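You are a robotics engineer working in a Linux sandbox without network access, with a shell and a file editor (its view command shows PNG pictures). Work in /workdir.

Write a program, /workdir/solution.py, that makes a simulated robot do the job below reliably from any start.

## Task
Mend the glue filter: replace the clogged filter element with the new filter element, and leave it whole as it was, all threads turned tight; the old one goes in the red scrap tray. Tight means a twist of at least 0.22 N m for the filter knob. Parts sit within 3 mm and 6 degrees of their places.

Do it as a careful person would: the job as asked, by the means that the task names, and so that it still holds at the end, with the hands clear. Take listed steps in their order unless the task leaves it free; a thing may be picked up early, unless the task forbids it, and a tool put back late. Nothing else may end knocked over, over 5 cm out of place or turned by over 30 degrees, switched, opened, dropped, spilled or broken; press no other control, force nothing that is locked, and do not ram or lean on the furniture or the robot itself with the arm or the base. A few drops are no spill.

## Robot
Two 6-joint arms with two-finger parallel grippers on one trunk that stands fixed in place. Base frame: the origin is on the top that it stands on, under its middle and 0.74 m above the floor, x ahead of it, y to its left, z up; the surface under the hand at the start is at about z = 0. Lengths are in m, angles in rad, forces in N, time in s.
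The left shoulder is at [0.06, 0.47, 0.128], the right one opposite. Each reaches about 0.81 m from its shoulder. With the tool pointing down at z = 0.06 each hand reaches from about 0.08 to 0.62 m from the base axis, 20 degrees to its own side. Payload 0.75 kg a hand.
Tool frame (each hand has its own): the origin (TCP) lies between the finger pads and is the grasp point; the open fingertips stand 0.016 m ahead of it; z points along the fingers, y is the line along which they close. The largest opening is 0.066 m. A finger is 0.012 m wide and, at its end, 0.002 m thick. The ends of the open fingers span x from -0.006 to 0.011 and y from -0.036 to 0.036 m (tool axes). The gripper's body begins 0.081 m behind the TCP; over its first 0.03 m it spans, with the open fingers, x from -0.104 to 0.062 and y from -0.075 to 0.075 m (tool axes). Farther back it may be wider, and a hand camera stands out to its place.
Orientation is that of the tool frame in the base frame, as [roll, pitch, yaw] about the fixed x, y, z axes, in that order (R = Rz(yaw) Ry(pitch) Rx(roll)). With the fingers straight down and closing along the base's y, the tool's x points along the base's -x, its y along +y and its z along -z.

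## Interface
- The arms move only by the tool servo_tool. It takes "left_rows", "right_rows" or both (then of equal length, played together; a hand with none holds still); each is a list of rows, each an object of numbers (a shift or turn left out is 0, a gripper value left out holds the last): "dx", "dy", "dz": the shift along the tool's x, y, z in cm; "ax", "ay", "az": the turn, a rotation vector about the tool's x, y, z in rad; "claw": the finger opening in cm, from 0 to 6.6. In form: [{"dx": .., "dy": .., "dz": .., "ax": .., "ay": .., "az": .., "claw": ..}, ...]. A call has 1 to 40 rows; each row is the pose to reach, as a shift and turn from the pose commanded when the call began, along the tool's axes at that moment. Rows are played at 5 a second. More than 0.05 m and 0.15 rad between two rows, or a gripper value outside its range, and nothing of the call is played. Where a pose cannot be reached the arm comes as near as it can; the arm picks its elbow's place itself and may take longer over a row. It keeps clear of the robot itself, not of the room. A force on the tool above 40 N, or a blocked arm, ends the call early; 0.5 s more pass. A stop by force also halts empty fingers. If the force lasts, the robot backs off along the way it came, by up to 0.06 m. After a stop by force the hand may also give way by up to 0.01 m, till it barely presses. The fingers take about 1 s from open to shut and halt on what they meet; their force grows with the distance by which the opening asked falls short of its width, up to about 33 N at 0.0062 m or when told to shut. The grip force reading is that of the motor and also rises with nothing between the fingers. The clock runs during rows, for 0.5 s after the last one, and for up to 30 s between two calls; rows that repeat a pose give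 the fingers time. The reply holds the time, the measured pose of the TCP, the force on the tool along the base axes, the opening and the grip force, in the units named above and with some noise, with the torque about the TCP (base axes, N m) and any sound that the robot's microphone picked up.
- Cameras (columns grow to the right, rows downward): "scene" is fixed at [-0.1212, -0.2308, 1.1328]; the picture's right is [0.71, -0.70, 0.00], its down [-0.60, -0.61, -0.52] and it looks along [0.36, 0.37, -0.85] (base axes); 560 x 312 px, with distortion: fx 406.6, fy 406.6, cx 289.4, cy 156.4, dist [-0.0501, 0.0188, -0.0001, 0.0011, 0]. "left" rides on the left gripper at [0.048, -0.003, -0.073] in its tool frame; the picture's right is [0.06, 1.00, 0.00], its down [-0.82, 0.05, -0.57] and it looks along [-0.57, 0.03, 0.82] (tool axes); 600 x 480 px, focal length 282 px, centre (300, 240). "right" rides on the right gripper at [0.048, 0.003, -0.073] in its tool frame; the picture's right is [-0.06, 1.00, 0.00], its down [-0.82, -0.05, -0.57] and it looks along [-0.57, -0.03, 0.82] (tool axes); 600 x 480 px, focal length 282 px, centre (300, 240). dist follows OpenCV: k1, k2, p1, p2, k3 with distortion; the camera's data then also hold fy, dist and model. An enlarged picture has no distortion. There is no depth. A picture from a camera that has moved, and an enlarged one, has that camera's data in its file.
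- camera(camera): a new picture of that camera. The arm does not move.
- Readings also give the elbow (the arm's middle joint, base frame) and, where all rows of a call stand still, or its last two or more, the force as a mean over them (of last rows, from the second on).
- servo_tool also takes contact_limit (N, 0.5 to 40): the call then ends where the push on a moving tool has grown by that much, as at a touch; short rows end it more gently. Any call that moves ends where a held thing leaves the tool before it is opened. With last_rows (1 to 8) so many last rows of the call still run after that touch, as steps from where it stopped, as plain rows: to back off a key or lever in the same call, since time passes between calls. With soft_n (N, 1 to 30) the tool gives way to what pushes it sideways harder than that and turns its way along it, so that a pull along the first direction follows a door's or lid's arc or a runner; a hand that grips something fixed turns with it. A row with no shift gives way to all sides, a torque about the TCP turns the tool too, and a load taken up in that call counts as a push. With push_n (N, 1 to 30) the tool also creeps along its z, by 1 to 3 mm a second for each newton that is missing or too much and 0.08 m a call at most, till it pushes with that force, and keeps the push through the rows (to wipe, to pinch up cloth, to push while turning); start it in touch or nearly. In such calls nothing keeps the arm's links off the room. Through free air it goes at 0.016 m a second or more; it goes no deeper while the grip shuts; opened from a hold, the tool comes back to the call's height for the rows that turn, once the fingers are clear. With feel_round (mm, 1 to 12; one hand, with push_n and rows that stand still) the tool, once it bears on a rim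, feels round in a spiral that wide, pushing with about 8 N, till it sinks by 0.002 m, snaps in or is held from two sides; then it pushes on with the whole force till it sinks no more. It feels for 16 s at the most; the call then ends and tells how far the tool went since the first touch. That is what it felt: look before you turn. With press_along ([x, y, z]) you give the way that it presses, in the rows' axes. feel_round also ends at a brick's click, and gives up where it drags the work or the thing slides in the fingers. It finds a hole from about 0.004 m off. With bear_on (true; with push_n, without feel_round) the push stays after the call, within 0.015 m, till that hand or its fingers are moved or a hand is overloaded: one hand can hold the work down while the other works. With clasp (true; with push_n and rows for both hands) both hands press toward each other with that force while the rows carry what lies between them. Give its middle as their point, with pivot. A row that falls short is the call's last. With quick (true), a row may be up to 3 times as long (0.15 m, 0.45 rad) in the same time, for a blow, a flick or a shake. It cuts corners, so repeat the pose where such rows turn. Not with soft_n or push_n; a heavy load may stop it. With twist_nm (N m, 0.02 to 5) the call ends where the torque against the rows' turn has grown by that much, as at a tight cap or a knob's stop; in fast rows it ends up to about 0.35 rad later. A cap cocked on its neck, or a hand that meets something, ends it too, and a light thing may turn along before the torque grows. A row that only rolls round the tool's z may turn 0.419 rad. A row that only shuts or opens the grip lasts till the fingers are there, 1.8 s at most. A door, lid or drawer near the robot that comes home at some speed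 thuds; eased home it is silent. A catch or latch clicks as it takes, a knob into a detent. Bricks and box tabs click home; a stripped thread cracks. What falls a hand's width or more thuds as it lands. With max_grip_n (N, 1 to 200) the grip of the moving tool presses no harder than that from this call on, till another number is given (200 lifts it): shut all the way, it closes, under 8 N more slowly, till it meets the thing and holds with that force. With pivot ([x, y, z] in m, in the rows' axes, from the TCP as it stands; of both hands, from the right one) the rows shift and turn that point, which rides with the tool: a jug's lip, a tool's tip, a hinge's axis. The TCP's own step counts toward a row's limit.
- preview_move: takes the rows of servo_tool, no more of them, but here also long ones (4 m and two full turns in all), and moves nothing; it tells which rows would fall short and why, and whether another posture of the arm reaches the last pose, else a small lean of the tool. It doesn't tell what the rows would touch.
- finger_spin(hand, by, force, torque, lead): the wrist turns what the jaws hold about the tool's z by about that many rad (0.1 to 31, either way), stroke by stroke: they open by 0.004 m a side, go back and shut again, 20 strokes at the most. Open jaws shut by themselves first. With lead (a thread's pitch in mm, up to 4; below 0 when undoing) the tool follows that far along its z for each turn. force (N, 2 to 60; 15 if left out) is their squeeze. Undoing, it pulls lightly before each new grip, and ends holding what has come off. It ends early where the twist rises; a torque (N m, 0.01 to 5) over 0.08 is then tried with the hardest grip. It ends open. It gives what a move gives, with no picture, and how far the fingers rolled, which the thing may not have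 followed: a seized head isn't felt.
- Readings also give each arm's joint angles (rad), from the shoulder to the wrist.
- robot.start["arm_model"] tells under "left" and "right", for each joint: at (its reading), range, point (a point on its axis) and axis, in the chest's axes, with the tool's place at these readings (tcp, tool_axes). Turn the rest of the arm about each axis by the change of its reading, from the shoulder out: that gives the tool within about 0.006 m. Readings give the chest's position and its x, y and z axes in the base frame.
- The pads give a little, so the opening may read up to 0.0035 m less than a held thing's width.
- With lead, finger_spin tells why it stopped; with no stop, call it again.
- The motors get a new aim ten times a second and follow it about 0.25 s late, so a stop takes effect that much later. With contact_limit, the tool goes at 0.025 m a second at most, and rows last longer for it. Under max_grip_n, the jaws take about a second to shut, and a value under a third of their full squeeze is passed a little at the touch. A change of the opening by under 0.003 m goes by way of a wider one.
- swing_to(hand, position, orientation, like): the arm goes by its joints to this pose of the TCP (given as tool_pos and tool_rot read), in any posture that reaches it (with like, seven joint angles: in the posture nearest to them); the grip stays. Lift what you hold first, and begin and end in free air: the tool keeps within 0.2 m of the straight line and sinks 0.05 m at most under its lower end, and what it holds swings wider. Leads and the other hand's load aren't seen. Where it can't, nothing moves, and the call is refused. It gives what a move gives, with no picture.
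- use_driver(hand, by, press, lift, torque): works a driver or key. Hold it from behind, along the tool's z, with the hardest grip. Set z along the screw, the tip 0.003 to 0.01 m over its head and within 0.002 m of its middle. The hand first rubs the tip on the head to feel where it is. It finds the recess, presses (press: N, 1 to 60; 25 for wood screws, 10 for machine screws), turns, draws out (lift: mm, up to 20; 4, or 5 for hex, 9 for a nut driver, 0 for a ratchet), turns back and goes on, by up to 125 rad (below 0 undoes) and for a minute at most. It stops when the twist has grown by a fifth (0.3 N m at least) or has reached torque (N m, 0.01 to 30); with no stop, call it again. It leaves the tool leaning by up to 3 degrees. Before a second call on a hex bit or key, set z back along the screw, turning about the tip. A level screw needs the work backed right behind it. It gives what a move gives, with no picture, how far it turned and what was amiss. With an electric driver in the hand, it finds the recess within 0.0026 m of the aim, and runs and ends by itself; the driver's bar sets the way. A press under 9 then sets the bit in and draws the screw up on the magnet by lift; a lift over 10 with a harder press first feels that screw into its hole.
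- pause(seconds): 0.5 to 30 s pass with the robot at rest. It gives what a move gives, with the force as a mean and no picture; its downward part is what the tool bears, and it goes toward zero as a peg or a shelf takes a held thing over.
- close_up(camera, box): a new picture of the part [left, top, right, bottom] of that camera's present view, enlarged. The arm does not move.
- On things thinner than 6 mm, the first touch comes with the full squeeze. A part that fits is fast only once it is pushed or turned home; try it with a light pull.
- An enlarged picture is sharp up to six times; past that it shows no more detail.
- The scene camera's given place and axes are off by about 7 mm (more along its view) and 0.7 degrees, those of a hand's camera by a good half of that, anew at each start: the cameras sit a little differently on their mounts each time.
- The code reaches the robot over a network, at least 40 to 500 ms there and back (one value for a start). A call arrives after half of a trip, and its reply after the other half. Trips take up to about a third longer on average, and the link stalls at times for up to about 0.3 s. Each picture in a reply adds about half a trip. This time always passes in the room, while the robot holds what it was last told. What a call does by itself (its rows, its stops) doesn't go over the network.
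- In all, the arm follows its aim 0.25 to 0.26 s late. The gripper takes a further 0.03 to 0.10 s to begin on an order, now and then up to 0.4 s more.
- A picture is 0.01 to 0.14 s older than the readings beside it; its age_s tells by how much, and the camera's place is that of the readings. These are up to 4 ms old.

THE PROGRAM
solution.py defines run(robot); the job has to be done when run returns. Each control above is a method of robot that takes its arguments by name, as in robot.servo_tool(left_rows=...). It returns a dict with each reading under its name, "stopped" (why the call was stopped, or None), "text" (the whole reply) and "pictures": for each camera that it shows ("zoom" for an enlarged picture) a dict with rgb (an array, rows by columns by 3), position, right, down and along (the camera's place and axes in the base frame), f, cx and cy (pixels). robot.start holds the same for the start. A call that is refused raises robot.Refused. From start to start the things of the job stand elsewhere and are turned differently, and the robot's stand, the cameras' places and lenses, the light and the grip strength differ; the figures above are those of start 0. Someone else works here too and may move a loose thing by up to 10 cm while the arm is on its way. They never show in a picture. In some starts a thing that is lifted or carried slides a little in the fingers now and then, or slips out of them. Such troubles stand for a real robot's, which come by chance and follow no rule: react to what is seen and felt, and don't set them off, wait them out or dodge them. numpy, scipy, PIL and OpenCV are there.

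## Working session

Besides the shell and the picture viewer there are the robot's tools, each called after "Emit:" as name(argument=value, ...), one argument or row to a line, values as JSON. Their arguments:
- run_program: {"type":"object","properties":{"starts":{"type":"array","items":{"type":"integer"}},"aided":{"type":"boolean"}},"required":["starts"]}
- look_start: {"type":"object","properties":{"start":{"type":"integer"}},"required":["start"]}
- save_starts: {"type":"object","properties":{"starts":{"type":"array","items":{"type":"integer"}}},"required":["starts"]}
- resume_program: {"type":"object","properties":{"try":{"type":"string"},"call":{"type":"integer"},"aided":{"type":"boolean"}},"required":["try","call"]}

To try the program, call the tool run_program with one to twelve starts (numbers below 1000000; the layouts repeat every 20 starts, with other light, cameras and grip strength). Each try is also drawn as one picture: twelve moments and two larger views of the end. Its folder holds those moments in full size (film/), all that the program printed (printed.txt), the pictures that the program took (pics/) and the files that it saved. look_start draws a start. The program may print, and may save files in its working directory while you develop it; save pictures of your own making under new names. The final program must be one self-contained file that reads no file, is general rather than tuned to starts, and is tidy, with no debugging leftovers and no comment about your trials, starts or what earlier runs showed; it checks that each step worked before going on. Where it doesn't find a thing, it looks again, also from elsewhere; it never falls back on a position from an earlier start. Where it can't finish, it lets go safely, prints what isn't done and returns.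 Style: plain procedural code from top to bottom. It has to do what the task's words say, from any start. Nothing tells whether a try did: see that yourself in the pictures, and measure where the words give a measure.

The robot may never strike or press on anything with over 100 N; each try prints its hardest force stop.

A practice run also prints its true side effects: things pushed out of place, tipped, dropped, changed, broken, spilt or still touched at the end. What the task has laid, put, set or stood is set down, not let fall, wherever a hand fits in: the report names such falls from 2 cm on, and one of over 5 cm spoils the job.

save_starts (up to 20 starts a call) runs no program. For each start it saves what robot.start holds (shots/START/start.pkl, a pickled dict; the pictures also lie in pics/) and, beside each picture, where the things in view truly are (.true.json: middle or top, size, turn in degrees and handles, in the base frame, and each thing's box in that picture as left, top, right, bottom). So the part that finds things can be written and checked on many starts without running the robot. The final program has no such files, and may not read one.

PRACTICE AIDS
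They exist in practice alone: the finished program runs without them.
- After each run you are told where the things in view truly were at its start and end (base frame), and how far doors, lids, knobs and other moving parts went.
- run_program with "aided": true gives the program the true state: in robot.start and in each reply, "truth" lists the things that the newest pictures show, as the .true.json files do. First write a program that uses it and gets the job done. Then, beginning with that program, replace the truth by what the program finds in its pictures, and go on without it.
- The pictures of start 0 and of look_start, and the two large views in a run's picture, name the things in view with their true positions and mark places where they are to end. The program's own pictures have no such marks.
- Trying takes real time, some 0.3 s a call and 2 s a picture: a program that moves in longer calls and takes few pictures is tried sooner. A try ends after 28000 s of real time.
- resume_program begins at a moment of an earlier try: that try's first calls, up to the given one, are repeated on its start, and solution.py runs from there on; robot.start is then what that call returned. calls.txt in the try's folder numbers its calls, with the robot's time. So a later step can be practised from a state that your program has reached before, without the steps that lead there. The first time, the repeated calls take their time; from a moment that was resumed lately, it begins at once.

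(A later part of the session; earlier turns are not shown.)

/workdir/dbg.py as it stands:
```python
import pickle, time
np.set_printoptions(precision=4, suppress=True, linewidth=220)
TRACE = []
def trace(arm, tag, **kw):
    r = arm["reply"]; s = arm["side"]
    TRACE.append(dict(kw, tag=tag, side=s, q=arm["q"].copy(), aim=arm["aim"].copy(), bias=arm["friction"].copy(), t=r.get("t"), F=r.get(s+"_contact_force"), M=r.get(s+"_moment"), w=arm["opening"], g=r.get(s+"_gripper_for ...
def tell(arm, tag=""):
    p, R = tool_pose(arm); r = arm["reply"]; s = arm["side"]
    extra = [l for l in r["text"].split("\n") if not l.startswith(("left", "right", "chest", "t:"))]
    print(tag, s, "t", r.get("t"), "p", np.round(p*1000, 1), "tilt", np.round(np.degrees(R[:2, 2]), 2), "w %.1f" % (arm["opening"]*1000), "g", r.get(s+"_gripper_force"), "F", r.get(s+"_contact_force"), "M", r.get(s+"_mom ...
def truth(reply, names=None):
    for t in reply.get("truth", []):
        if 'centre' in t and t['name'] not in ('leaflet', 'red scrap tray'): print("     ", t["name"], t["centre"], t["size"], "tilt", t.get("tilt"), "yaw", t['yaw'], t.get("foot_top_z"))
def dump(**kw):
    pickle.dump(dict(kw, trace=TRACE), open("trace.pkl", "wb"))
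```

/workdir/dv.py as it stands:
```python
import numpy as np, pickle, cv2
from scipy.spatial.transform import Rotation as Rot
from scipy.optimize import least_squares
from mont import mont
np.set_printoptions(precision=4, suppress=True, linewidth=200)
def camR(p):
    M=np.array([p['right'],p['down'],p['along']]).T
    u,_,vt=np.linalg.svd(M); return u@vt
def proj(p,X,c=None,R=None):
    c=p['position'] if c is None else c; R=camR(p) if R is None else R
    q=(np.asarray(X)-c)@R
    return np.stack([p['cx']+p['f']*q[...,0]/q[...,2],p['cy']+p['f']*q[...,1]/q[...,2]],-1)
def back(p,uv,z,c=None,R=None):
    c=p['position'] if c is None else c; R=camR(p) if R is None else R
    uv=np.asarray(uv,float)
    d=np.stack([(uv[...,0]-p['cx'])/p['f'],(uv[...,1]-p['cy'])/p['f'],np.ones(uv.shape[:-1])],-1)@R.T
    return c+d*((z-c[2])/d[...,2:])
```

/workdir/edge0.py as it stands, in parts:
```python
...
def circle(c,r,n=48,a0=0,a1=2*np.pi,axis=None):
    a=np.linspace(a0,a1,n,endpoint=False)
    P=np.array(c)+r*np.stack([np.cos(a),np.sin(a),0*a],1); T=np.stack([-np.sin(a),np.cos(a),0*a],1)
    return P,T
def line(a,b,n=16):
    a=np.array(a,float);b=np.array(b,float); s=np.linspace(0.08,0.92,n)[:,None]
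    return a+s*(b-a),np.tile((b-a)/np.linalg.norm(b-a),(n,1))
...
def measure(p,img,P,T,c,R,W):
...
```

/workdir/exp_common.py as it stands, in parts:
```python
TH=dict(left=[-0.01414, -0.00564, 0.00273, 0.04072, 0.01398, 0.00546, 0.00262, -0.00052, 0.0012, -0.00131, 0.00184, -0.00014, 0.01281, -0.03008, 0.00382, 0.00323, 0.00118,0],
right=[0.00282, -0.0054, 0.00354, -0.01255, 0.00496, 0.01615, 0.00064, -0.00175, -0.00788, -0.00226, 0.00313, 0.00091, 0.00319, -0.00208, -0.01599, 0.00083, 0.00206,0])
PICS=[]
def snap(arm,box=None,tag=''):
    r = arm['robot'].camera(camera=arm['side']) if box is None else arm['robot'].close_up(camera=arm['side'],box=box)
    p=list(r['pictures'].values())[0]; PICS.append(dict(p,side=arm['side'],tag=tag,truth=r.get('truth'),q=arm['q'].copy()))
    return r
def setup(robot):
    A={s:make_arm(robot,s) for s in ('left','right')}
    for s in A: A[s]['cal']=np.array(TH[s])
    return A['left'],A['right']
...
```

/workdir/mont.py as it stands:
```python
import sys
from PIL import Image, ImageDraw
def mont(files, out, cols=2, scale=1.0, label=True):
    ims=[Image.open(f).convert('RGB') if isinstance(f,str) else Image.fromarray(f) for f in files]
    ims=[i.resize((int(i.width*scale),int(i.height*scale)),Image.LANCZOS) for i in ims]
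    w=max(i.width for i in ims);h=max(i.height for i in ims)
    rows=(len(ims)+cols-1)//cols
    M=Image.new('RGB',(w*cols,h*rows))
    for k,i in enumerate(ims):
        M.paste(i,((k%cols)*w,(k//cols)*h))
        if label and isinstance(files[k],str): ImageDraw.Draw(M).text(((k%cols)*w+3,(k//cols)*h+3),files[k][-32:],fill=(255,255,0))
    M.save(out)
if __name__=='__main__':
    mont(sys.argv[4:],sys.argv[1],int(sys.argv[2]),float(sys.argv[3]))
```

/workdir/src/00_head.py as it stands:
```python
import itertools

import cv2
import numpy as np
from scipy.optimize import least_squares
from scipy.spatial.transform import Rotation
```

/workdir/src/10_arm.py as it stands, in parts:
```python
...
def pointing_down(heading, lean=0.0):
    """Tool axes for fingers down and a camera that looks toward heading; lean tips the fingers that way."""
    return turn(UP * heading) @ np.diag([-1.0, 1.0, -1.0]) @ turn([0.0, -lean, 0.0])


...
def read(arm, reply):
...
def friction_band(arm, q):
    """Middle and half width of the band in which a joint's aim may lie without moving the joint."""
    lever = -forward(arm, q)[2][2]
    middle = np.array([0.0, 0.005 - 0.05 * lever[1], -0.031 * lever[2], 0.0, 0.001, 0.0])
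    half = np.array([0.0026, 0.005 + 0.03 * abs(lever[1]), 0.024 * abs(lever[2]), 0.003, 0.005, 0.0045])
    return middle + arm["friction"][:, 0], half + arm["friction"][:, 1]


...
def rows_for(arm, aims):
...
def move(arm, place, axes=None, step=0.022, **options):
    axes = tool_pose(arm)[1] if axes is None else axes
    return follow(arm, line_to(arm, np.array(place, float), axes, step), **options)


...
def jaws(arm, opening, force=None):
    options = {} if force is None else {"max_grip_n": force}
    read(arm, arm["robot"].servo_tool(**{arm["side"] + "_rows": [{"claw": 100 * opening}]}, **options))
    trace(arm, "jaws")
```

Emit:
run_program(
  starts=[0],
  aided=true,
)

```text
start 0: the program ran to its end; ended at 90 s after 69 calls; force stops 0; side effects: none; picture: runs/011_start0/film.png
truly, at the start (base frame, m): new filter element middle [0.262, 0.026, 0.03], turned -3.0 degrees; filter housing middle [0.148, 0.02, 0.087], turned -90.0 degrees; filter knob middle [0.148, 0.02, 0.155], turned -90.0 degrees; red scrap tray top [0.248, 0.3, 0.004], turned -90.0 degrees; red scrap tray middle [0.248, 0.3, 0.018], turned -90.0 degrees
truly, at the end (base frame, m): new filter element middle [0.262, 0.026, 0.03], turned -3.0 degrees; filter housing middle [0.148, 0.02, 0.087], turned -90.0 degrees; filter knob middle [0.148, 0.02, 0.155], turned -90.0 degrees; leaflet middle [0.435, -0.025, 0.133], turned -90.0 degrees; red scrap tray middle [0.248, 0.3, 0.018], turned -90.0 degrees
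0.3] [-0.1  0.2 -0.3]
   pause [ 0.4  1.   2.1 -0.2 -1.1  0.5] [-0.2  0.4 -0.9]
   pause [ 0.2  0.6  3.2 -0.2 -1.8  0.4] [-0.2  0.6 -1.1]
   pause [ 0.3  1.8  2.5 -0.4 -0.4  0.4] [-0.2  0.7 -1.3]
   jaws [ 0.2  1.6  3.2 -3.6 -1.1 -0.4] [ 0.4  0.9 -1.4]
   jaws [ 0.1  1.7  5.3 -2.3 -7.2 -0.8] [ 0.3  0.3 -2. ]
z 0.09 step 0.004 lag [-1.8  5.3  2.3 16.  -3.8 -8.5] p [150.5 160.8  90.2]
   pause [ 0.1 -0.2  1.4 -0.  -1.2  0.2] [-0.1  0.2 -0.3]
   pause [ 0.1  0.9  1.1 -0.2 -0.   0.2] [-0.1  0.4 -0.6]
   pause [ 0.   0.9  1.9 -0.2 -0.8  0.2] [-0.1  0.5 -0.8]
   pause [ 0.2  0.9  2.7 -0.3 -1.6  0.4] [-0.2  0.6 -1. ]
   jaws [ 2.   1.3  2.5 -1.6  0.2  3.8] [-0.6  0.8 -1.1]
   jaws [-0.2  1.6  2.8  4.1 -0.1 -2.1] [-0.9  0.8 -1.3]
z 0.12 step 0.004 lag [ -3.3 -26.7  -6.6  14.2   0.4 -12.3] p [149.8 160.7 120.3]
   pause [ 1.4 -0.9 -0.3 -2.  -0.9  2.1] [ 0.  -0.3  0.4]
   pause [ 1.1 -1.8 -0.3 -1.8 -2.   1.9] [ 0.1 -0.5  0.7]
   pause [ 1.2 -1.9 -1.3 -1.8 -0.9  1.9] [ 0.1 -0.6  1. ]
   pause [ 1.2 -2.5 -1.3 -1.7 -1.3  1.9] [ 0.1 -0.7  1.2]
   jaws [ 1.3 -2.9 -2.3 -1.7  1.8 -5.1] [ 0.  -0.4  1.6]
   jaws [ 1.5 -2.7 -3.6 -1.7  2.9 -5. ] [ 0.  -0.6  1.9]
xy 0.18 0.16 step 0.022 lag [ -6.4   1.9  -8.   15.2   3.7 -11.2] p [182.  160.6 119.2]
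   pause [-0.5 -0.1 -0.6  0.2 -0.3 -0.5] [ 0.2 -0.2  0.2]
   pause [-0.3  0.3 -1.8  0.2  0.5 -0.4] [ 0.2 -0.4  0.4]
   pause [-0.2  0.3 -2.5  0.2  1.2 -0.3] [ 0.2 -0.5  0.6]
   pause [ 0.9  0.7 -3.3 -1.9  1.3  2.6] [ 0.3 -0.7  0.7]
   jaws [-0.7  1.2 -4.   2.4  2.1 -1.7] [ 0.1 -0.8  0.7]
   jaws [ 0.1  1.3 -4.  -2.1  2.3 -0.2] [ 0.6 -0.6  0.7]
xy 0.18 0.13 step 0.022 lag [ 0.6  3.5 -8.9 14.1  3.3 -3. ] p [182.3 130.8 120. ]
   pause [ 0.3  0.6 -1.5  0.   0.9  0.2] [ 0.  -0.3  0.2]
   pause [ 0.4  1.1 -2.5  0.   1.4  0.4] [ 0.  -0.5  0.3]
   pause [ 1.1  2.4 -4.5  0.   2.1  1.1] [-0.1 -1.   0.4]
   pause [ 1.2  2.5 -5.1  0.   2.6  1.1] [-0.1 -1.1  0.5]
   jaws [ 1.1  3.  -5.7  2.1  3.   0.2] [-0.4 -1.3  0.5]
   jaws [ 4.1  3.5 -5.5 -2.4  3.8  2.8] [-0.7 -1.2  0.3]
xy 0.15 0.16 step 0.004 lag [ -1.3 -26.1   5.6  14.5  -5.8  -6.3] p [150.6 159.5 120.9]
   pause [ 0.2 -0.3  0.7 -0.  -0.4  0.2] [-0.1  0.1 -0.1]
   pause [ 0.3 -1.   1.5  0.  -0.6 -1.6] [-0.2  0.3 -0.1]
   pause [ 0.6 -1.4  2.   0.  -0.6 -1.4] [-0.3  0.4 -0.1]
   pause [ 0.7 -1.9  3.   0.  -1.1 -1.3] [-0.4  0.6 -0.2]
   jaws [ 0.6 -2.2  3.3  0.  -1.1 -1.3] [-0.4  0.7 -0.2]
   jaws [ 1.5 -2.5  3.6 -0.  -1.1 -0.4] [-0.7  0.7 -0.2]
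every row is in reach
every row is in reach
```

```bash
cd /workdir && cat runs/011_start0/printed.txt | head -36
```

```text
z 0.15 step 0.022 lag [-8.4  2.7  4.8 14.2 -6.9 -7.6] p [149.  159.8 151.3]
   pause [-0.1  0.1  1.6 -0.  -1.7 -0. ] [ 0.   0.1 -0.5]
   pause [-0.5  1.1  2.5 -0.2 -1.7 -0.4] [ 0.1  0.4 -1.1]
   pause [-0.6  1.   3.4 -0.2 -2.4 -0.4] [ 0.1  0.5 -1.3]
   pause [-0.7  0.9  4.2 -0.2 -3.1 -0.5] [ 0.1  0.6 -1.5]
   jaws [-0.9  2.4  3.2 -3.5 -2.   0.2] [ 0.8  0.7 -1.7]
   jaws [-1.3  1.9  5.5 -2.1 -7.7 -0.4] [ 0.8  0.2 -2.2]
z 0.12 step 0.022 lag [-2.7  3.2  3.9 15.6 -7.2 -8.5] p [150.4 160.8 120.5]
   pause [ 0.1 -0.3  1.4 -0.  -1.1  0.2] [-0.1  0.2 -0.3]
   pause [-0.2  0.7  1.3  0.9  0.1 -0.6] [-0.2  0.4 -0.6]
   pause [-0.3  0.6  2.1  0.9 -0.7 -0.6] [-0.2  0.5 -0.8]
   pause [-0.1  0.6  3.2  0.9 -1.7 -0.3] [-0.3  0.6 -1.1]
   jaws [ 1.2  1.7  3.8 -0.1 -5.4  1.5] [-0.4  0.  -1.6]
   jaws [ 1.7  1.6  4.6 -1.2 -6.2  2.4] [-0.4  0.1 -1.8]
z 0.15 step 0.022 lag [ -4.9 -30.   -5.2  16.2  -0.5  -6.6] p [148.9 159.5 150.4]
   pause [ 0.1 -4.3  0.3  2.6 -0.8  0.4] [-0.5 -0.1  1.3]
   pause [ 0.1 -4.3 -0.7  2.6  0.2 -0.6] [-0.5 -0.2  1.6]
   pause [ 0.1 -5.3 -0.3  1.7 -1.3  0.7] [-0.3 -0.3  1.8]
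   pause [ 0.1 -5.5 -0.8  1.7 -0.6  0.7] [-0.3 -0.3  2. ]
   jaws [ 0.1 -6.1 -1.1  1.8 -0.7  0.6] [-0.3 -0.4  2.3]
   jaws [-0.2 -6.2 -2.   1.8  0.3  0.3] [-0.2 -0.4  2.6]
z 0.12 step 0.004 lag [ -2.5   3.3   6.6  11.9 -10.2  -7.3] p [149.7 160.4 121.1]
   pause [ 0.3  0.9 -0.  -0.2  1.1  0.3] [-0.1  0.2 -0.3]
   pause [ 0.4  1.   2.1 -0.2 -1.1  0.5] [-0.2  0.4 -0.9]
   pause [ 0.2  0.6  3.2 -0.2 -1.8  0.4] [-0.2  0.6 -1.1]
   pause [ 0.3  1.8  2.5 -0.4 -0.4  0.4] [-0.2  0.7 -1.3]
   jaws [ 0.2  1.6  3.2 -3.6 -1.1 -0.4] [ 0.4  0.9 -1.4]
   jaws [ 0.1  1.7  5.3 -2.3 -7.2 -0.8] [ 0.3  0.3 -2. ]
z 0.09 step 0.004 lag [-1.8  5.3  2.3 16.  -3.8 -8.5] p [150.5 160.8  90.2]
   pause [ 0.1 -0.2  1.4 -0.  -1.2  0.2] [-0.1  0.2 -0.3]
   pause [ 0.1  0.9  1.1 -0.2 -0.   0.2] [-0.1  0.4 -0.6]
   pause [ 0.   0.9  1.9 -0.2 -0.8  0.2] [-0.1  0.5 -0.8]
   pause [ 0.2  0.9  2.7 -0.3 -1.6  0.4] [-0.2  0.6 -1. ]
   jaws [ 2.   1.3  2.5 -1.6  0.2  3.8] [-0.6  0.8 -1.1]
   jaws [-0.2  1.6  2.8  4.1 -0.1 -2.1] [-0.9  0.8 -1.3]
z 0.12 step 0.004 lag [ -3.3 -26.7  -6.6  14.2   0.4 -12.3] p [149.8 160.7 120.3]
```

```bash
cd /workdir && cat src/00_head.py src/10_arm.py dbg.py exp_common.py > solution.py && cat >> solution.py <<'E'

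def run(robot):
    L,Rr=setup(robot)
    D=pointing_down(-1.38)
    rng=np.random.default_rng(0)
    move(L,[0.148,0.12,0.24],D); move(L,[0.17,0.10,0.19],D); move(L,[0.13,0.06,0.23],D); move(L,[0.148,0.02,0.21],D)
    q0=L['q'].copy(); mid,half=friction_band(L,q0); print(mid,half)
    LOG=[]
    for k in range(70):
        aim=q0+mid+rng.uniform(-1.5,1.5,6)*np.maximum(half,0.005)*(k%5!=4)
        if k%7==6: aim=L['aim'].copy()
        LOG.append((L['reply']['t'],L['q'].copy(),aim,np.array(L['reply']['left_joint angles'])))
        rows=rows_for(L,[aim]*(1 if k%2 else 5))
        read(L,robot.servo_tool(left_rows=rows)); L['aim']=aim
        for n in range(2):
            LOG.append((L['reply']['t'],L['q'].copy(),aim,np.array(L['reply']['left_joint angles'])))
            read(L,robot.pause(seconds=0.5))
    dump(log=LOG,mid=mid,half=half,q0=q0)
E
```

```text
(no output)
```

Emit:
run_program(
  starts=[0],
  aided=true,
)

```text
start 0: the program ran to its end; ended at 259 s after 214 calls; force stops 0; side effects: none; picture: runs/012_start0/film.png
truly, at the start (base frame, m): new filter element middle [0.262, 0.026, 0.03], turned -3.0 degrees; filter housing middle [0.148, 0.02, 0.087], turned -90.0 degrees; filter knob middle [0.148, 0.02, 0.155], turned -90.0 degrees; red scrap tray top [0.248, 0.3, 0.004], turned -90.0 degrees; red scrap tray middle [0.248, 0.3, 0.018], turned -90.0 degrees
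truly, at the end (base frame, m): filter housing middle [0.148, 0.02, 0.087], turned -90.0 degrees; filter knob middle [0.148, 0.02, 0.155], turned -90.0 degrees; leaflet middle [0.435, -0.025, 0.133], turned -90.0 degrees; red scrap tray middle [0.248, 0.3, 0.018], turned -90.0 degrees
[-0.0098 -0.0173 -0.0085  0.015   0.003  -0.0075] [0.0014 0.0189 0.0074 0.0034 0.0049 0.004 ]
```

```bash
cd /workdir && cat > plot.py <<'E'
import numpy as np, cv2
def scatter(panels,out,cols=3,w=520,h=380):
    rows=(len(panels)+cols-1)//cols; M=np.full((rows*h,cols*w,3),255,np.uint8)
    C=[(255,0,0),(0,140,0),(0,0,255),(200,0,200),(0,150,150),(0,0,0)]
    for k,(title,series) in enumerate(panels):
        x0,y0=(k%cols)*w,(k//cols)*h
        X=np.concatenate([s[0] for s in series]);Y=np.concatenate([s[1] for s in series])
        a,b,c,d=X.min(),X.max()+1e-9,Y.min(),Y.max()+1e-9
        f=lambda x,y:(int(x0+45+(x-a)/(b-a)*(w-60)),int(y0+h-25-(y-c)/(d-c)*(h-50)))
        for t in np.linspace(a,b,6): cv2.line(M,f(t,c),f(t,d),(225,)*3); cv2.putText(M,'%.3g'%t,(f(t,c)[0]-15,y0+h-8),0,0.35,(0,0,0))
        for t in np.linspace(c,d,6): cv2.line(M,f(a,t),f(b,t),(225,)*3); cv2.putText(M,'%.3g'%t,(x0+2,f(a,t)[1]),0,0.35,(0,0,0))
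        if c<0<d: cv2.line(M,f(a,0),f(b,0),(120,)*3)
        cv2.putText(M,title,(x0+50,y0+15),0,0.5,(0,0,0))
        for s,col in zip(series,C):
            P=[f(x,y) for x,y in zip(s[0],s[1])]
            for p in P: cv2.circle(M,p,2,col,-1)
            if len(s)>2: cv2.polylines(M,[np.array(P,np.int32)],False,col)
    cv2.imwrite(out,M)
E
python3 - <<'E'
import pickle,numpy as np
from plot import scatter
d=pickle.load(open('runs/012_start0/trace.pkl','rb'));L=d['log']
t=np.array([l[0] for l in L]);q=np.array([l[1] for l in L]);a=np.array([l[2] for l in L])
print(np.diff(t)[:12])
P=[]
i=np.arange(len(L)-1)
for j in range(6):
    lag=(a[:-1,j]-q[:-1,j])*1e3; dq=np.diff(q[:,j])*1e3
    P.append((f'joint {j}: dq vs lag (blue 5 rows, green 1 row, red pause)',[(lag[m],dq[m]) for m in (i%6==0,i%6==3,i%3!=0)]))
scatter(P,'v/a.png')
E
```

```text
[1.7 1.1 1.2 0.8 1.2 1.1 1.7 1.1 1.2 0.9 1.2 1.1]
```

View /workdir/v/a.png

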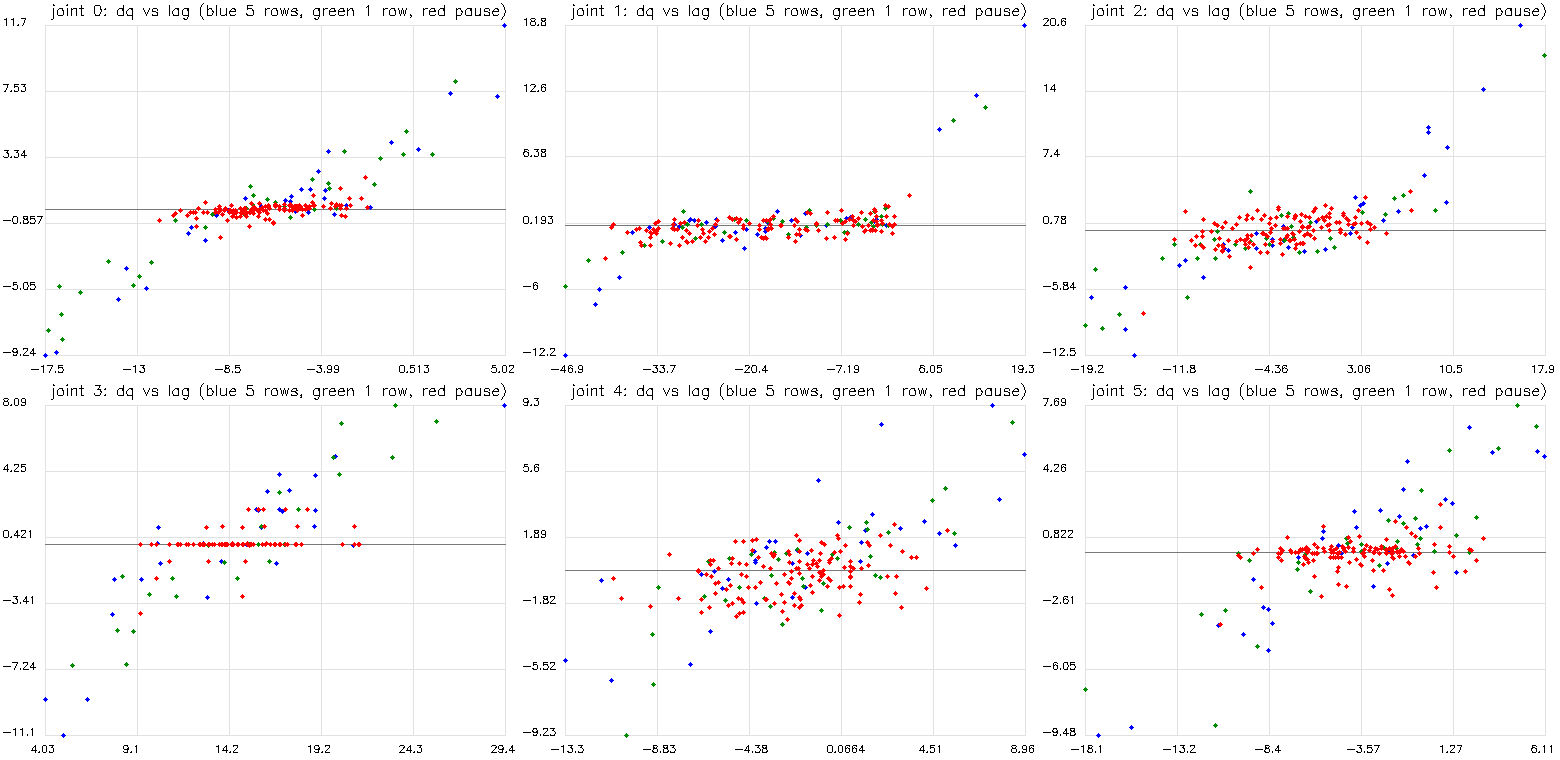

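```bash
cd /workdir && cat src/00_head.py src/10_arm.py dbg.py exp_common.py > solution.py && cat >> solution.py <<'E'

def run(robot):
    L,Rr=setup(robot)
    for A,sg in ((L,1),(Rr,-1)):
        D=pointing_down(-1.5*sg)
        move(A,[0.14,0.30*sg,0.25],D); move(A,[0.11,0.27*sg,0.10],D)
        for w in (0.066,0.05,0.034,0.02,0.008):
            jaws(A,w); read(A,robot.pause(seconds=0.5))
            snap(A,tag=A['opening']); snap(A,box=[150,110,450,350],tag=A['opening'])
        move(A,[0.14,0.30*sg,0.25],D)
    dump(pics=PICS,mount={a['side']:a['mount'] for a in (L,Rr)})
E
```

```text
(no output)
```

Emit:
run_program(
  starts=[0],
  aided=true,
)

```text
start 0: the program ran to its end; ended at 45 s after 46 calls; force stops 0; side effects: none; picture: runs/013_start0/film.png
truly, at the start (base frame, m): new filter element middle [0.262, 0.026, 0.03], turned -3.0 degrees; filter housing middle [0.148, 0.02, 0.087], turned -90.0 degrees; filter knob middle [0.148, 0.02, 0.155], turned -90.0 degrees; red scrap tray top [0.248, 0.3, 0.004], turned -90.0 degrees; red scrap tray middle [0.248, 0.3, 0.018], turned -90.0 degrees
truly, at the end (base frame, m): new filter element middle [0.262, 0.026, 0.03], turned -3.0 degrees; filter housing middle [0.148, 0.02, 0.087], turned -90.0 degrees; fibre washer middle [0.148, 0.02, 0.141], turned -90.0 degrees; filter knob middle [0.148, 0.02, 0.155], turned -90.0 degrees; red scrap tray top [0.248, 0.3, 0.004], turned -90.0 degrees; red scrap tray middle [0.248, 0.3, 0.018], turned -90.0 degrees; leaflet middle [0.435, -0.025, 0.133], turned -90.0 degrees
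```

```bash
cd /workdir && python3 - <<'E'
import pickle
from mont import mont
d=pickle.load(open('runs/013_start0/trace.pkl','rb'));P=d['pics']
print([p['tag'] for p in P],d['mount'])
mont([P[i]['rgb'] for i in (0,4,8,1,5,9)],'v/a.png',3,1.0)
E
```

```text
[0.066, 0.066, 0.0499, 0.0499, 0.034, 0.034, 0.02, 0.02, 0.008, 0.008, 0.066, 0.066, 0.0499, 0.0499, 0.034, 0.034, 0.02, 0.02, 0.008, 0.008] {'left': (array([ 0.04781231, -0.00253802, -0.07286866]), array([[ 5.89022828e-02, -8.16781828e-01, -5.73932023e-01],
       [ 9.98263537e-01,  4.85728039e-02,  3.33255800e-02],
       [ 6.57759427e-04, -5.74898364e-01,  8.18224565e-01]])), 'right': (array([ 0.04680257,  0.00169584, -0.07247341]), array([[-5.97107353e-02, -8.16437206e-01, -5.74338678e-01],
       [ 9.98215698e-01, -4.87093181e-02, -3.45372766e-02],
       [ 2.21872225e-04, -5.75376130e-01,  8.17888904e-01]]))}
```

View /workdir/v/a.png

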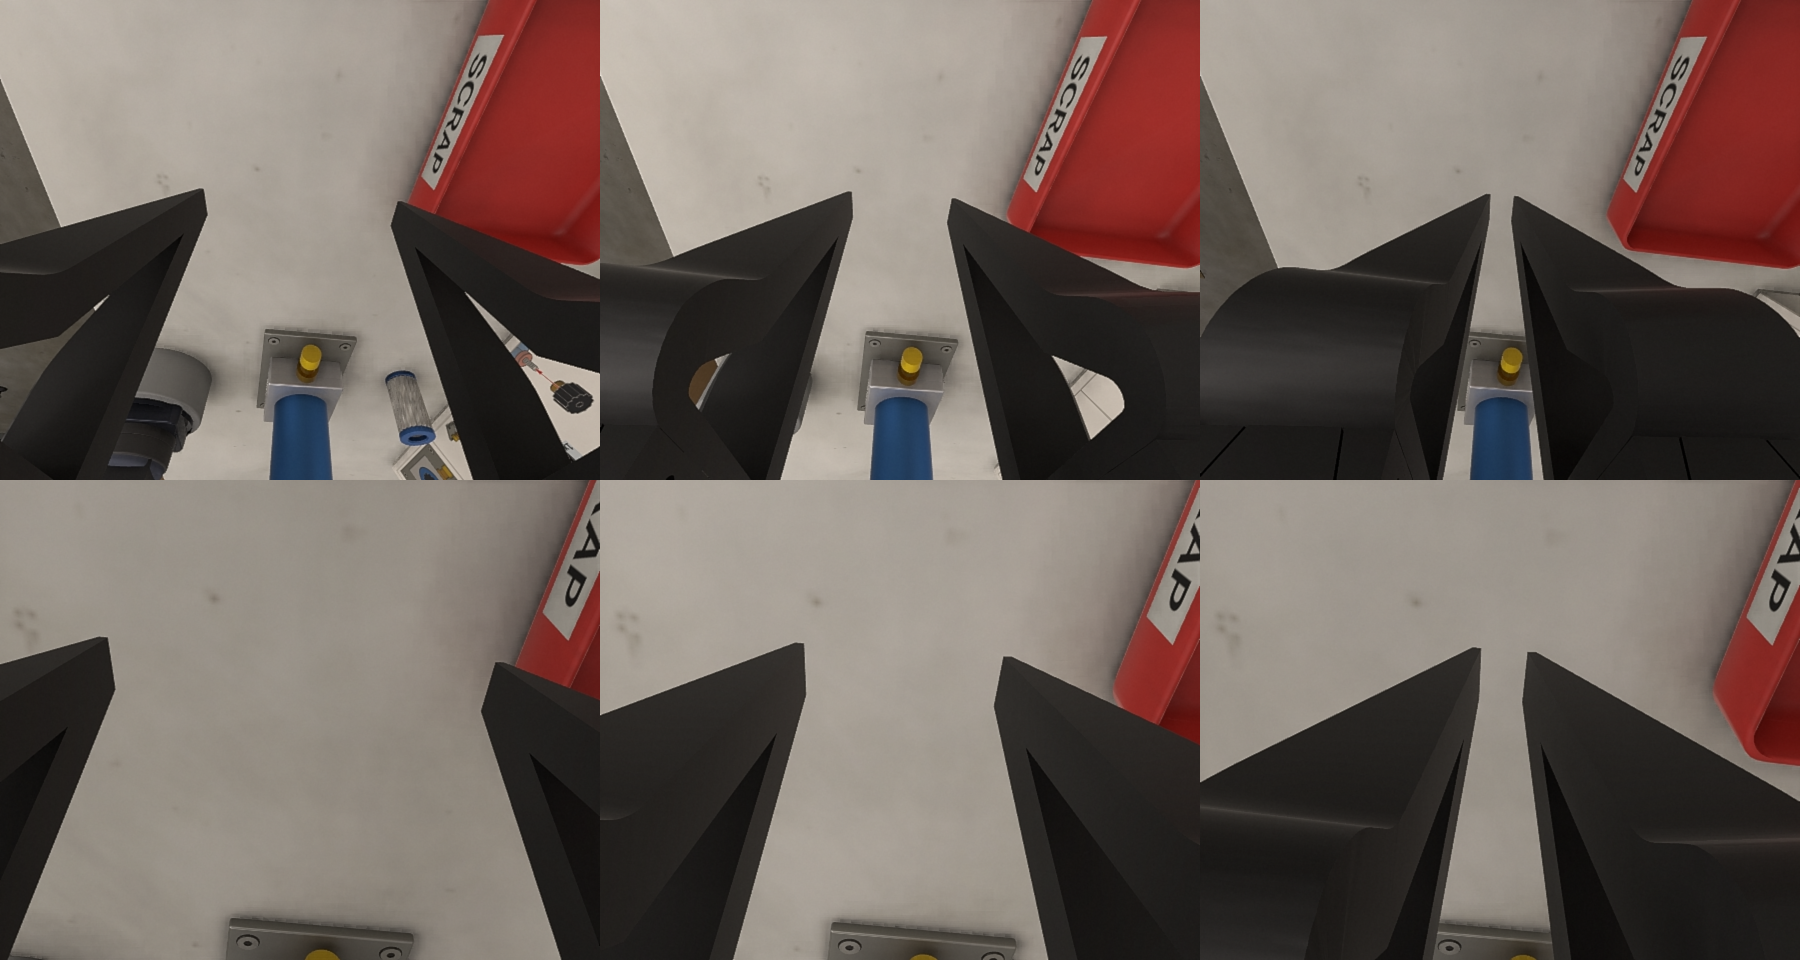

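```bash
cd /workdir && cat > fing0.py <<'E'
from edge0 import *
import re
exec(open('exp_common.py').read().split('PICS')[0])
d=pickle.load(open('runs/013_start0/trace.pkl','rb'));P=[p for p in d['pics'] if p['f']>400]
rv=lambda v:Rot.from_rotvec(v).as_matrix()
def cam(side,dx):
    mp,mR=d['mount'][side]; th=np.array(TH[side])
    return mp+th[6:9]+dx[:3], rv(th[9:12]+dx[3:])@mR
# g: x0,x1,zt,dy,far slope,near slope x,near slope y, thickness
def model(g,w):
    Ps,Ts=[],[]
    for s in (1,-1):
        y=w/2+g[3]
        for a,b,n in (((g[0],s*y,g[2]),(g[1],s*y,g[2]),6),((g[0],s*y,g[2]),(g[0]-g[4]*.03,s*y,g[2]-.03),10),((g[1],s*(y+g[7]),g[2]),(g[1]+g[5]*.02,s*(y+g[7]+g[6]*.02),g[2]-.02),10)):
            p,t=line(a,b,n);Ps.append(p);Ts.append(t)
    return np.vstack(Ps),np.vstack(Ts)
g=np.array([-.0022,.008,.0155,0,.2,.2,.45,.0015]); D={'left':np.zeros(6),'right':np.zeros(6)}
for W in (25,14,8,4,3):
    M=[]
    for p in P:
        X,T=model(g,p['tag']); c,R=cam(p['side'],D[p['side']]); M.append(measure(p,p['rgb'].astype(np.float32),X,T,c,R,W))
    def res(x):
        r=[x[8:]/np.tile([.001]*3+[.002]*3,2),(x[3:4])/.002]
        for p,(q,n,k) in zip(P,M):
            X,T=model(x[:8],p['tag']); c,R=cam(p['side'],x[8:14] if p['side']=='left' else x[14:]); r.append(((proj(p,X,c,R)-q)*n).sum(1)[k]/.5)
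        return np.concatenate(r)
    s=least_squares(res,np.r_[g,D['left'],D['right']],loss='soft_l1',x_scale=np.r_[[.001]*4,.1,.1,.1,.001,[.001]*12]); x=s.x; g=x[:8];D={'left':x[8:14],'right':x[14:]}
    print(W,g*[1e3,1e3,1e3,1e3,1,1,1,1e3],x[8:]*1e3,np.median(abs(s.fun))*.5)
ims=[]
for p in P:
    X,T=model(g,p['tag']); c,R=cam(p['side'],D[p['side']]); im=p['rgb'].copy()
    for u in proj(p,X,c,R): cv2.circle(im,(int(u[0]),int(u[1])),1,(0,255,0),-1)
    ims.append(im)
mont([ims[i] for i in (0,2,4,5,7,9)],'v/a.png',3,1.0)
for s in D: print(s,cam(s,D[s])[0]*1e3)
E
python3 fing0.py; python3 - <<'E'
import pickle
for i in range(20):
    s=pickle.load(open(f'/workdir/shots/{i}/start.pkl','rb'))
    print(i,[(c,p['rgb'].shape,p['f'],p['cx'],p['cy'],p.get('fy'),'dist' in p) for c,p in s['pictures'].items()])
E
```

```text
25 [-3.523   7.3393 18.2422  0.5906  0.0973  0.2048  0.4259 -0.0041] [-0.4848  0.0291  0.6338  7.2136  0.1221 -7.8463  0.4848  1.0294 -0.6338 -0.5524 -0.1434 -1.2672] 0.3168548801191532
14 [-3.3221  7.3845 17.8403  0.4742  0.1081  0.2065  0.4296  0.2915] [-0.4625 -0.014   0.6362  6.6311 -0.054  -7.6294  0.4625  0.9949 -0.6362 -1.177  -0.1531 -0.6937] 0.35951118129659665
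8 [-3.338   7.4064 17.8744  0.485   0.109   0.2041  0.4301  0.2724] [-0.4689 -0.0433  0.6341  6.4123  0.0216 -7.8047  0.4689  0.9769 -0.6341 -1.3202 -0.2028 -0.776 ] 0.31068778538618985
4 [-3.1333  7.4747 17.5642  0.3965  0.111   0.2037  0.4316  0.4718] [-0.4626 -0.0965  0.63    5.8294 -0.0489 -8.0233  0.4626  0.9194 -0.63   -1.7227 -0.1581 -1.0406] 0.3065738870095254
3 [-2.9575  7.5458 17.3101  0.3233  0.1136  0.2023  0.4332  0.6344] [-0.4464 -0.1081  0.6322  5.6457 -0.2238 -8.0516  0.4464  0.9322 -0.6322 -1.5927  0.0111 -0.9907] 0.29922978839490166
left [ 49.986   -3.1662 -71.0365]
right [ 47.8889   0.8781 -80.9856]
0 [('scene', (312, 560, 3), 406.6, 289.4, 156.4, 406.6, True), ('right', (480, 600, 3), 281.8, 300.0, 240.0, None, False), ('left', (480, 600, 3), 281.8, 300.0, 240.0, None, False)]
1 [('scene', (312, 560, 3), 406.6, 289.4, 156.4, 406.6, True), ('right', (480, 600, 3), 281.8, 300.0, 240.0, None, False), ('left', (480, 600, 3), 281.8, 300.0, 240.0, None, False)]
2 [('scene', (312, 560, 3), 406.6, 289.4, 156.4, 406.6, True), ('right', (480, 600, 3), 281.8, 300.0, 240.0, None, False), ('left', (480, 600, 3), 281.8, 300.0, 240.0, None, False)]
3 [('scene', (312, 560, 3), 406.6, 289.4, 156.4, 406.6, True), ('right', (480, 600, 3), 281.8, 300.0, 240.0, None, False), ('left', (480, 600, 3), 281.8, 300.0, 240.0, None, False)]
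4 [('scene', (312, 560, 3), 406.6, 289.4, 156.4, 406.6, True), ('right', (480, 600, 3), 281.8, 300.0, 240.0, None, False), ('left', (480, 600, 3), 281.8, 300.0, 240.0, None, False)]
5 [('scene', (312, 560, 3), 370.3, 289.4, 156.4, 370.3, True), ('right', (480, 600, 3), 281.8, 300.0, 240.0, None, False), ('left', (480, 600, 3), 281.8, 300.0, 240.0, None, False)]
6 [('scene', (312, 560, 3), 385.2, 289.4, 156.4, 385.3, True), ('right', (480, 600, 3), 281.8, 300.0, 240.0, None, False), ('left', (480, 600, 3), 281.8, 300.0, 240.0, None, False)]
7 [('scene', (312, 560, 3), 406.6, 289.4, 156.4, 406.6, True), ('right', (480, 600, 3), 281.8, 300.0, 240.0, None, False), ('left', (480, 600, 3), 281.8, 300.0, 240.0, None, False)]
8 [('scene', (312, 560, 3), 406.6, 289.4, 156.4, 406.6, True), ('right', (480, 600, 3), 281.8, 300.0, 240.0, None, False), ('left', (480, 600, 3), 281.8, 300.0, 240.0, None, False)]
9 [('scene', (312, 560, 3), 406.6, 289.4, 156.4, 406.6, True), ('right', (480, 600, 3), 281.8, 300.0, 240.0, None, False), ('left', (480, 600, 3), 281.8, 300.0, 240.0, None, False)]
10 [('scene', (312, 560, 3), 406.6, 289.4, 156.4, 406.6, True), ('right', (480, 600, 3), 281.8, 300.0, 240.0, None, False), ('left', (480, 600, 3), 281.8, 300.0, 240.0, None, False)]
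11 [('scene', (312, 560, 3), 378.5, 289.4, 156.4, 378.5, True), ('right', (480, 600, 3), 281.8, 300.0, 240.0, None, False), ('left', (480, 600, 3), 281.8, 300.0, 240.0, None, False)]
12 [('scene', (312, 560, 3), 406.6, 289.4, 156.4, 406.6, True), ('right', (480, 600, 3), 281.8, 300.0, 240.0, None, False), ('left', (480, 600, 3), 281.8, 300.0, 240.0, None, False)]
13 [('scene', (312, 560, 3), 394.0, 289.4, 156.4, 394.1, True), ('right', (480, 600, 3), 281.8, 300.0, 240.0, None, False), ('left', (480, 600, 3), 281.8, 300.0, 240.0, None, False)]
14 [('scene', (312, 560, 3), 406.6, 289.4, 156.4, 406.6, True), ('right', (480, 600, 3), 281.8, 300.0, 240.0, None, False), ('left', (480, 600, 3), 281.8, 300.0, 240.0, None, False)]
15 [('scene', (312, 560, 3), 406.6, 289.4, 156.4, 406.6, True), ('right', (480, 600, 3), 281.8, 300.0, 240.0, None, False), ('left', (480, 600, 3), 281.8, 300.0, 240.0, None, False)]
16 [('scene', (312, 560, 3), 406.6, 289.4, 156.4, 406.6, True), ('right', (480, 600, 3), 281.8, 300.0, 240.0, None, False), ('left', (480, 600, 3), 281.8, 300.0, 240.0, None, False)]
17 [('scene', (312, 560, 3), 357.1, 289.4, 156.4, 357.2, True), ('right', (480, 600, 3), 281.8, 300.0, 240.0, None, False), ('left', (480, 600, 3), 281.8, 300.0, 240.0, None, False)]
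18 [('scene', (312, 560, 3), 406.6, 289.4, 156.4, 406.6, True), ('right', (480, 600, 3), 281.8, 300.0, 240.0, None, False), ('left', (480, 600, 3), 281.8, 300.0, 240.0, None, False)]
19 [('scene', (312, 560, 3), 406.6, 289.4, 156.4, 406.6, True), ('right', (480, 600, 3), 281.8, 300.0, 240.0, None, False), ('left', (480, 600, 3), 281.8, 300.0, 240.0, None, False)]
```

View /workdir/v/a.png

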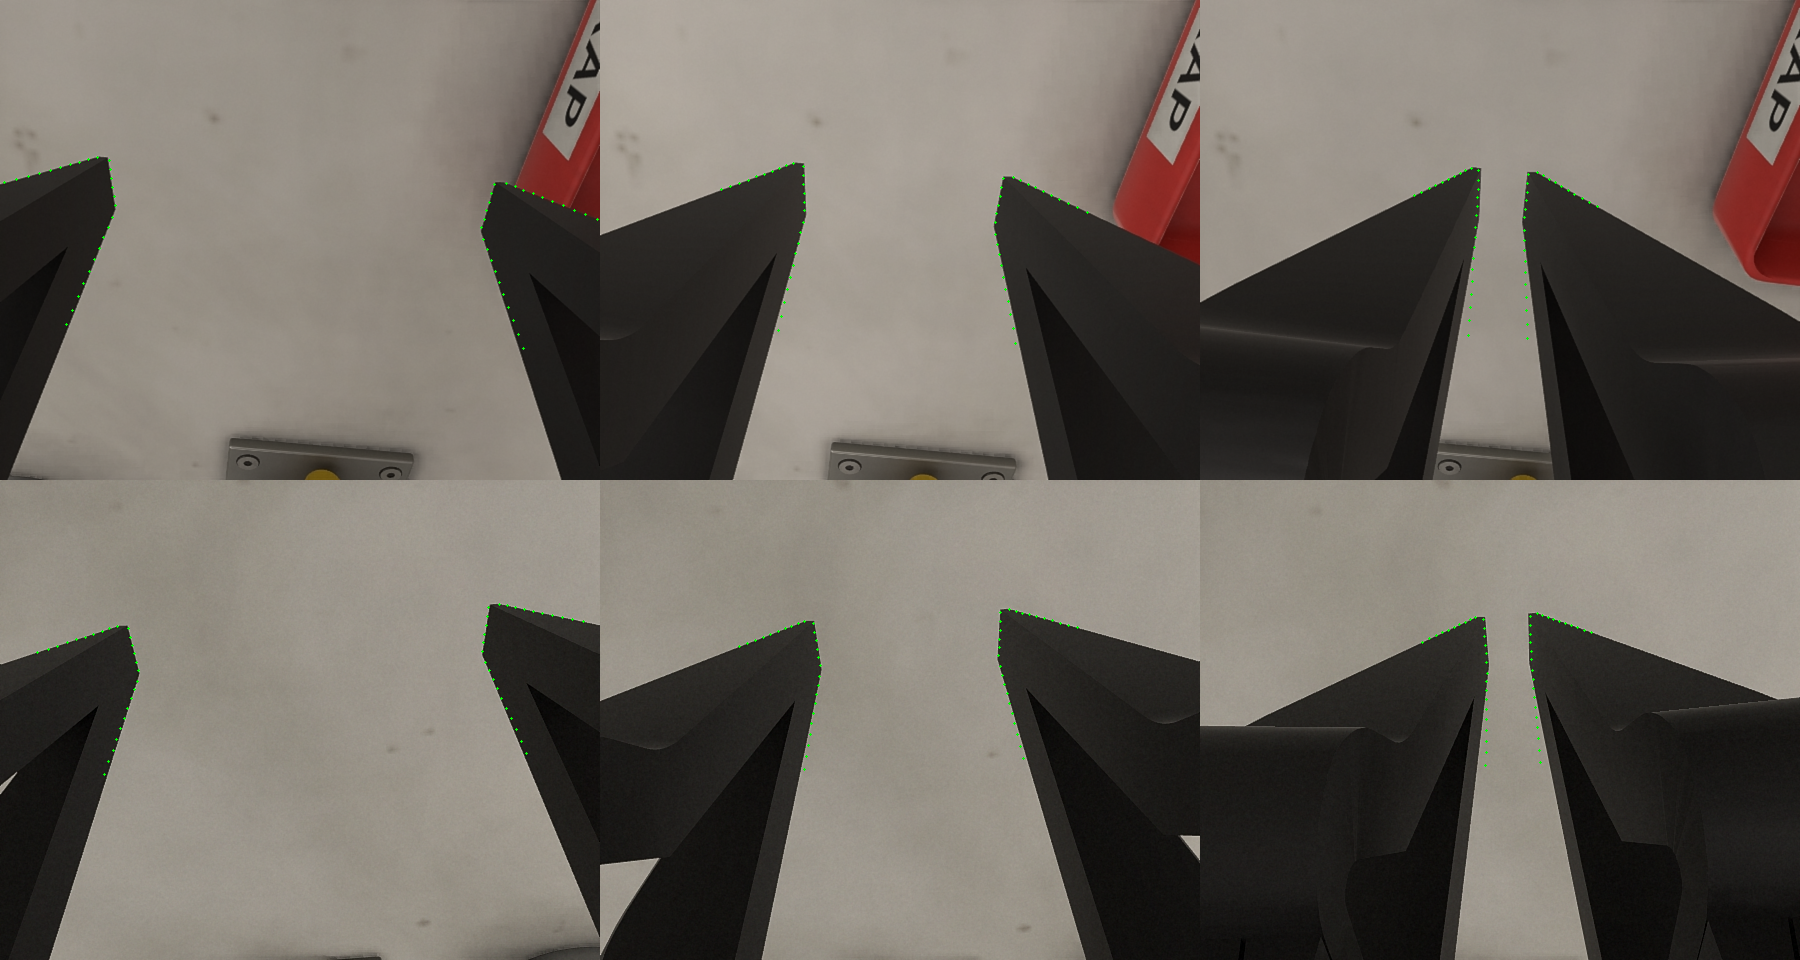

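```bash
cd /workdir && python3 - <<'E'
s=open('fing0.py').read()
s=s.replace("(g[0]-g[4]*.03,s*y,g[2]-.03)","(g[0]-g[4]*.03,s*(y+g[8]*.03),g[2]-.03)").replace(".45,.0015])",".45,.0015,.05])")
s=s.replace("x[8:14] if","x[9:15] if").replace("x[14:])","x[15:])").replace("x[8:]","x[9:]").replace("x[:8]","x[:9]").replace("{'left':x[8:14],'right':x[14:]}","{'left':x[9:15],'right':x[15:]}").replace(".1,.1,.1,.001,",".1,.1,.1,.001,.1,").replace("1,1,1,1e3]","1,1,1,1e3,1]").replace("(25,14,8,4,3)","(25,14,14,8,8,4,4,3,3)")
open('fing0.py','w').write(s)
E
python3 fing0.py
```

```text
25 [-2.1154  7.8237 15.7846 -0.0996  0.3384  0.1995  0.44    1.8082  0.0936] [ -0.4332  -0.9775   0.6073  -2.1271  -0.3315 -11.4341   0.4332   1.1864  -0.6073   0.8389   0.1359  -0.7192] 0.14399757442111086
14 [-2.1199  7.8202 15.7942 -0.0991  0.3592  0.1993  0.4408  1.8217  0.1004] [ -0.4261  -1.0048   0.6154  -2.3094  -0.3501 -11.6307   0.4261   1.3819  -0.6154   2.2395   0.1397   0.3559] 0.15558158880583658
14 [-2.1211  7.8169 15.7922 -0.0995  0.361   0.1993  0.4408  1.8316  0.1011] [ -0.4276  -1.0222   0.6143  -2.4612  -0.3302 -11.7032   0.4276   1.399   -0.6143   2.3792   0.1125   0.4029] 0.15616291207525793
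8 [-2.1209  7.8154 15.7927 -0.0993  0.361   0.1994  0.4406  1.8336  0.1011] [ -0.427   -1.0184   0.6135  -2.4279  -0.3363 -11.6835   0.427    1.3988  -0.6135   2.3768   0.1118   0.3994] 0.1549913543584418
8 [-2.1202  7.8162 15.7924 -0.0994  0.3611  0.1993  0.4407  1.8327  0.1011] [ -0.4264  -1.0189   0.6139  -2.4331  -0.3431 -11.6864   0.4264   1.3992  -0.6139   2.3809   0.1195   0.3997] 0.15334350244072573
4 [-2.1204  7.8161 15.7922 -0.0994  0.3611  0.1993  0.4407  1.8325  0.1011] [ -0.4267  -1.0188   0.6136  -2.4321  -0.3401 -11.6866   0.4267   1.3994  -0.6136   2.3825   0.1154   0.4004] 0.15506245574862887
4 [-2.1203  7.816  15.7923 -0.0994  0.3611  0.1993  0.4407  1.833   0.1011] [ -0.4267  -1.0186   0.6137  -2.4309  -0.3408 -11.685    0.4267   1.3994  -0.6137   2.3821   0.1166   0.4005] 0.15382786155442416
3 [-2.1204  7.8163 15.7923 -0.0994  0.361   0.1993  0.4408  1.8321  0.1011] [ -0.4264  -1.0189   0.6138  -2.4327  -0.3443 -11.6863   0.4264   1.3996  -0.6138   2.3837   0.119    0.4018] 0.15398905669805607
3 [-2.1203  7.8158 15.7922 -0.0994  0.3611  0.1993  0.4407  1.8331  0.1011] [ -0.4269  -1.0188   0.6135  -2.4322  -0.3371 -11.6868   0.4269   1.3989  -0.6135   2.3786   0.1132   0.3979] 0.1548465104465094
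left [ 50.0054  -4.0769 -71.0552]
right [ 47.8695   1.3447 -80.9669]
```

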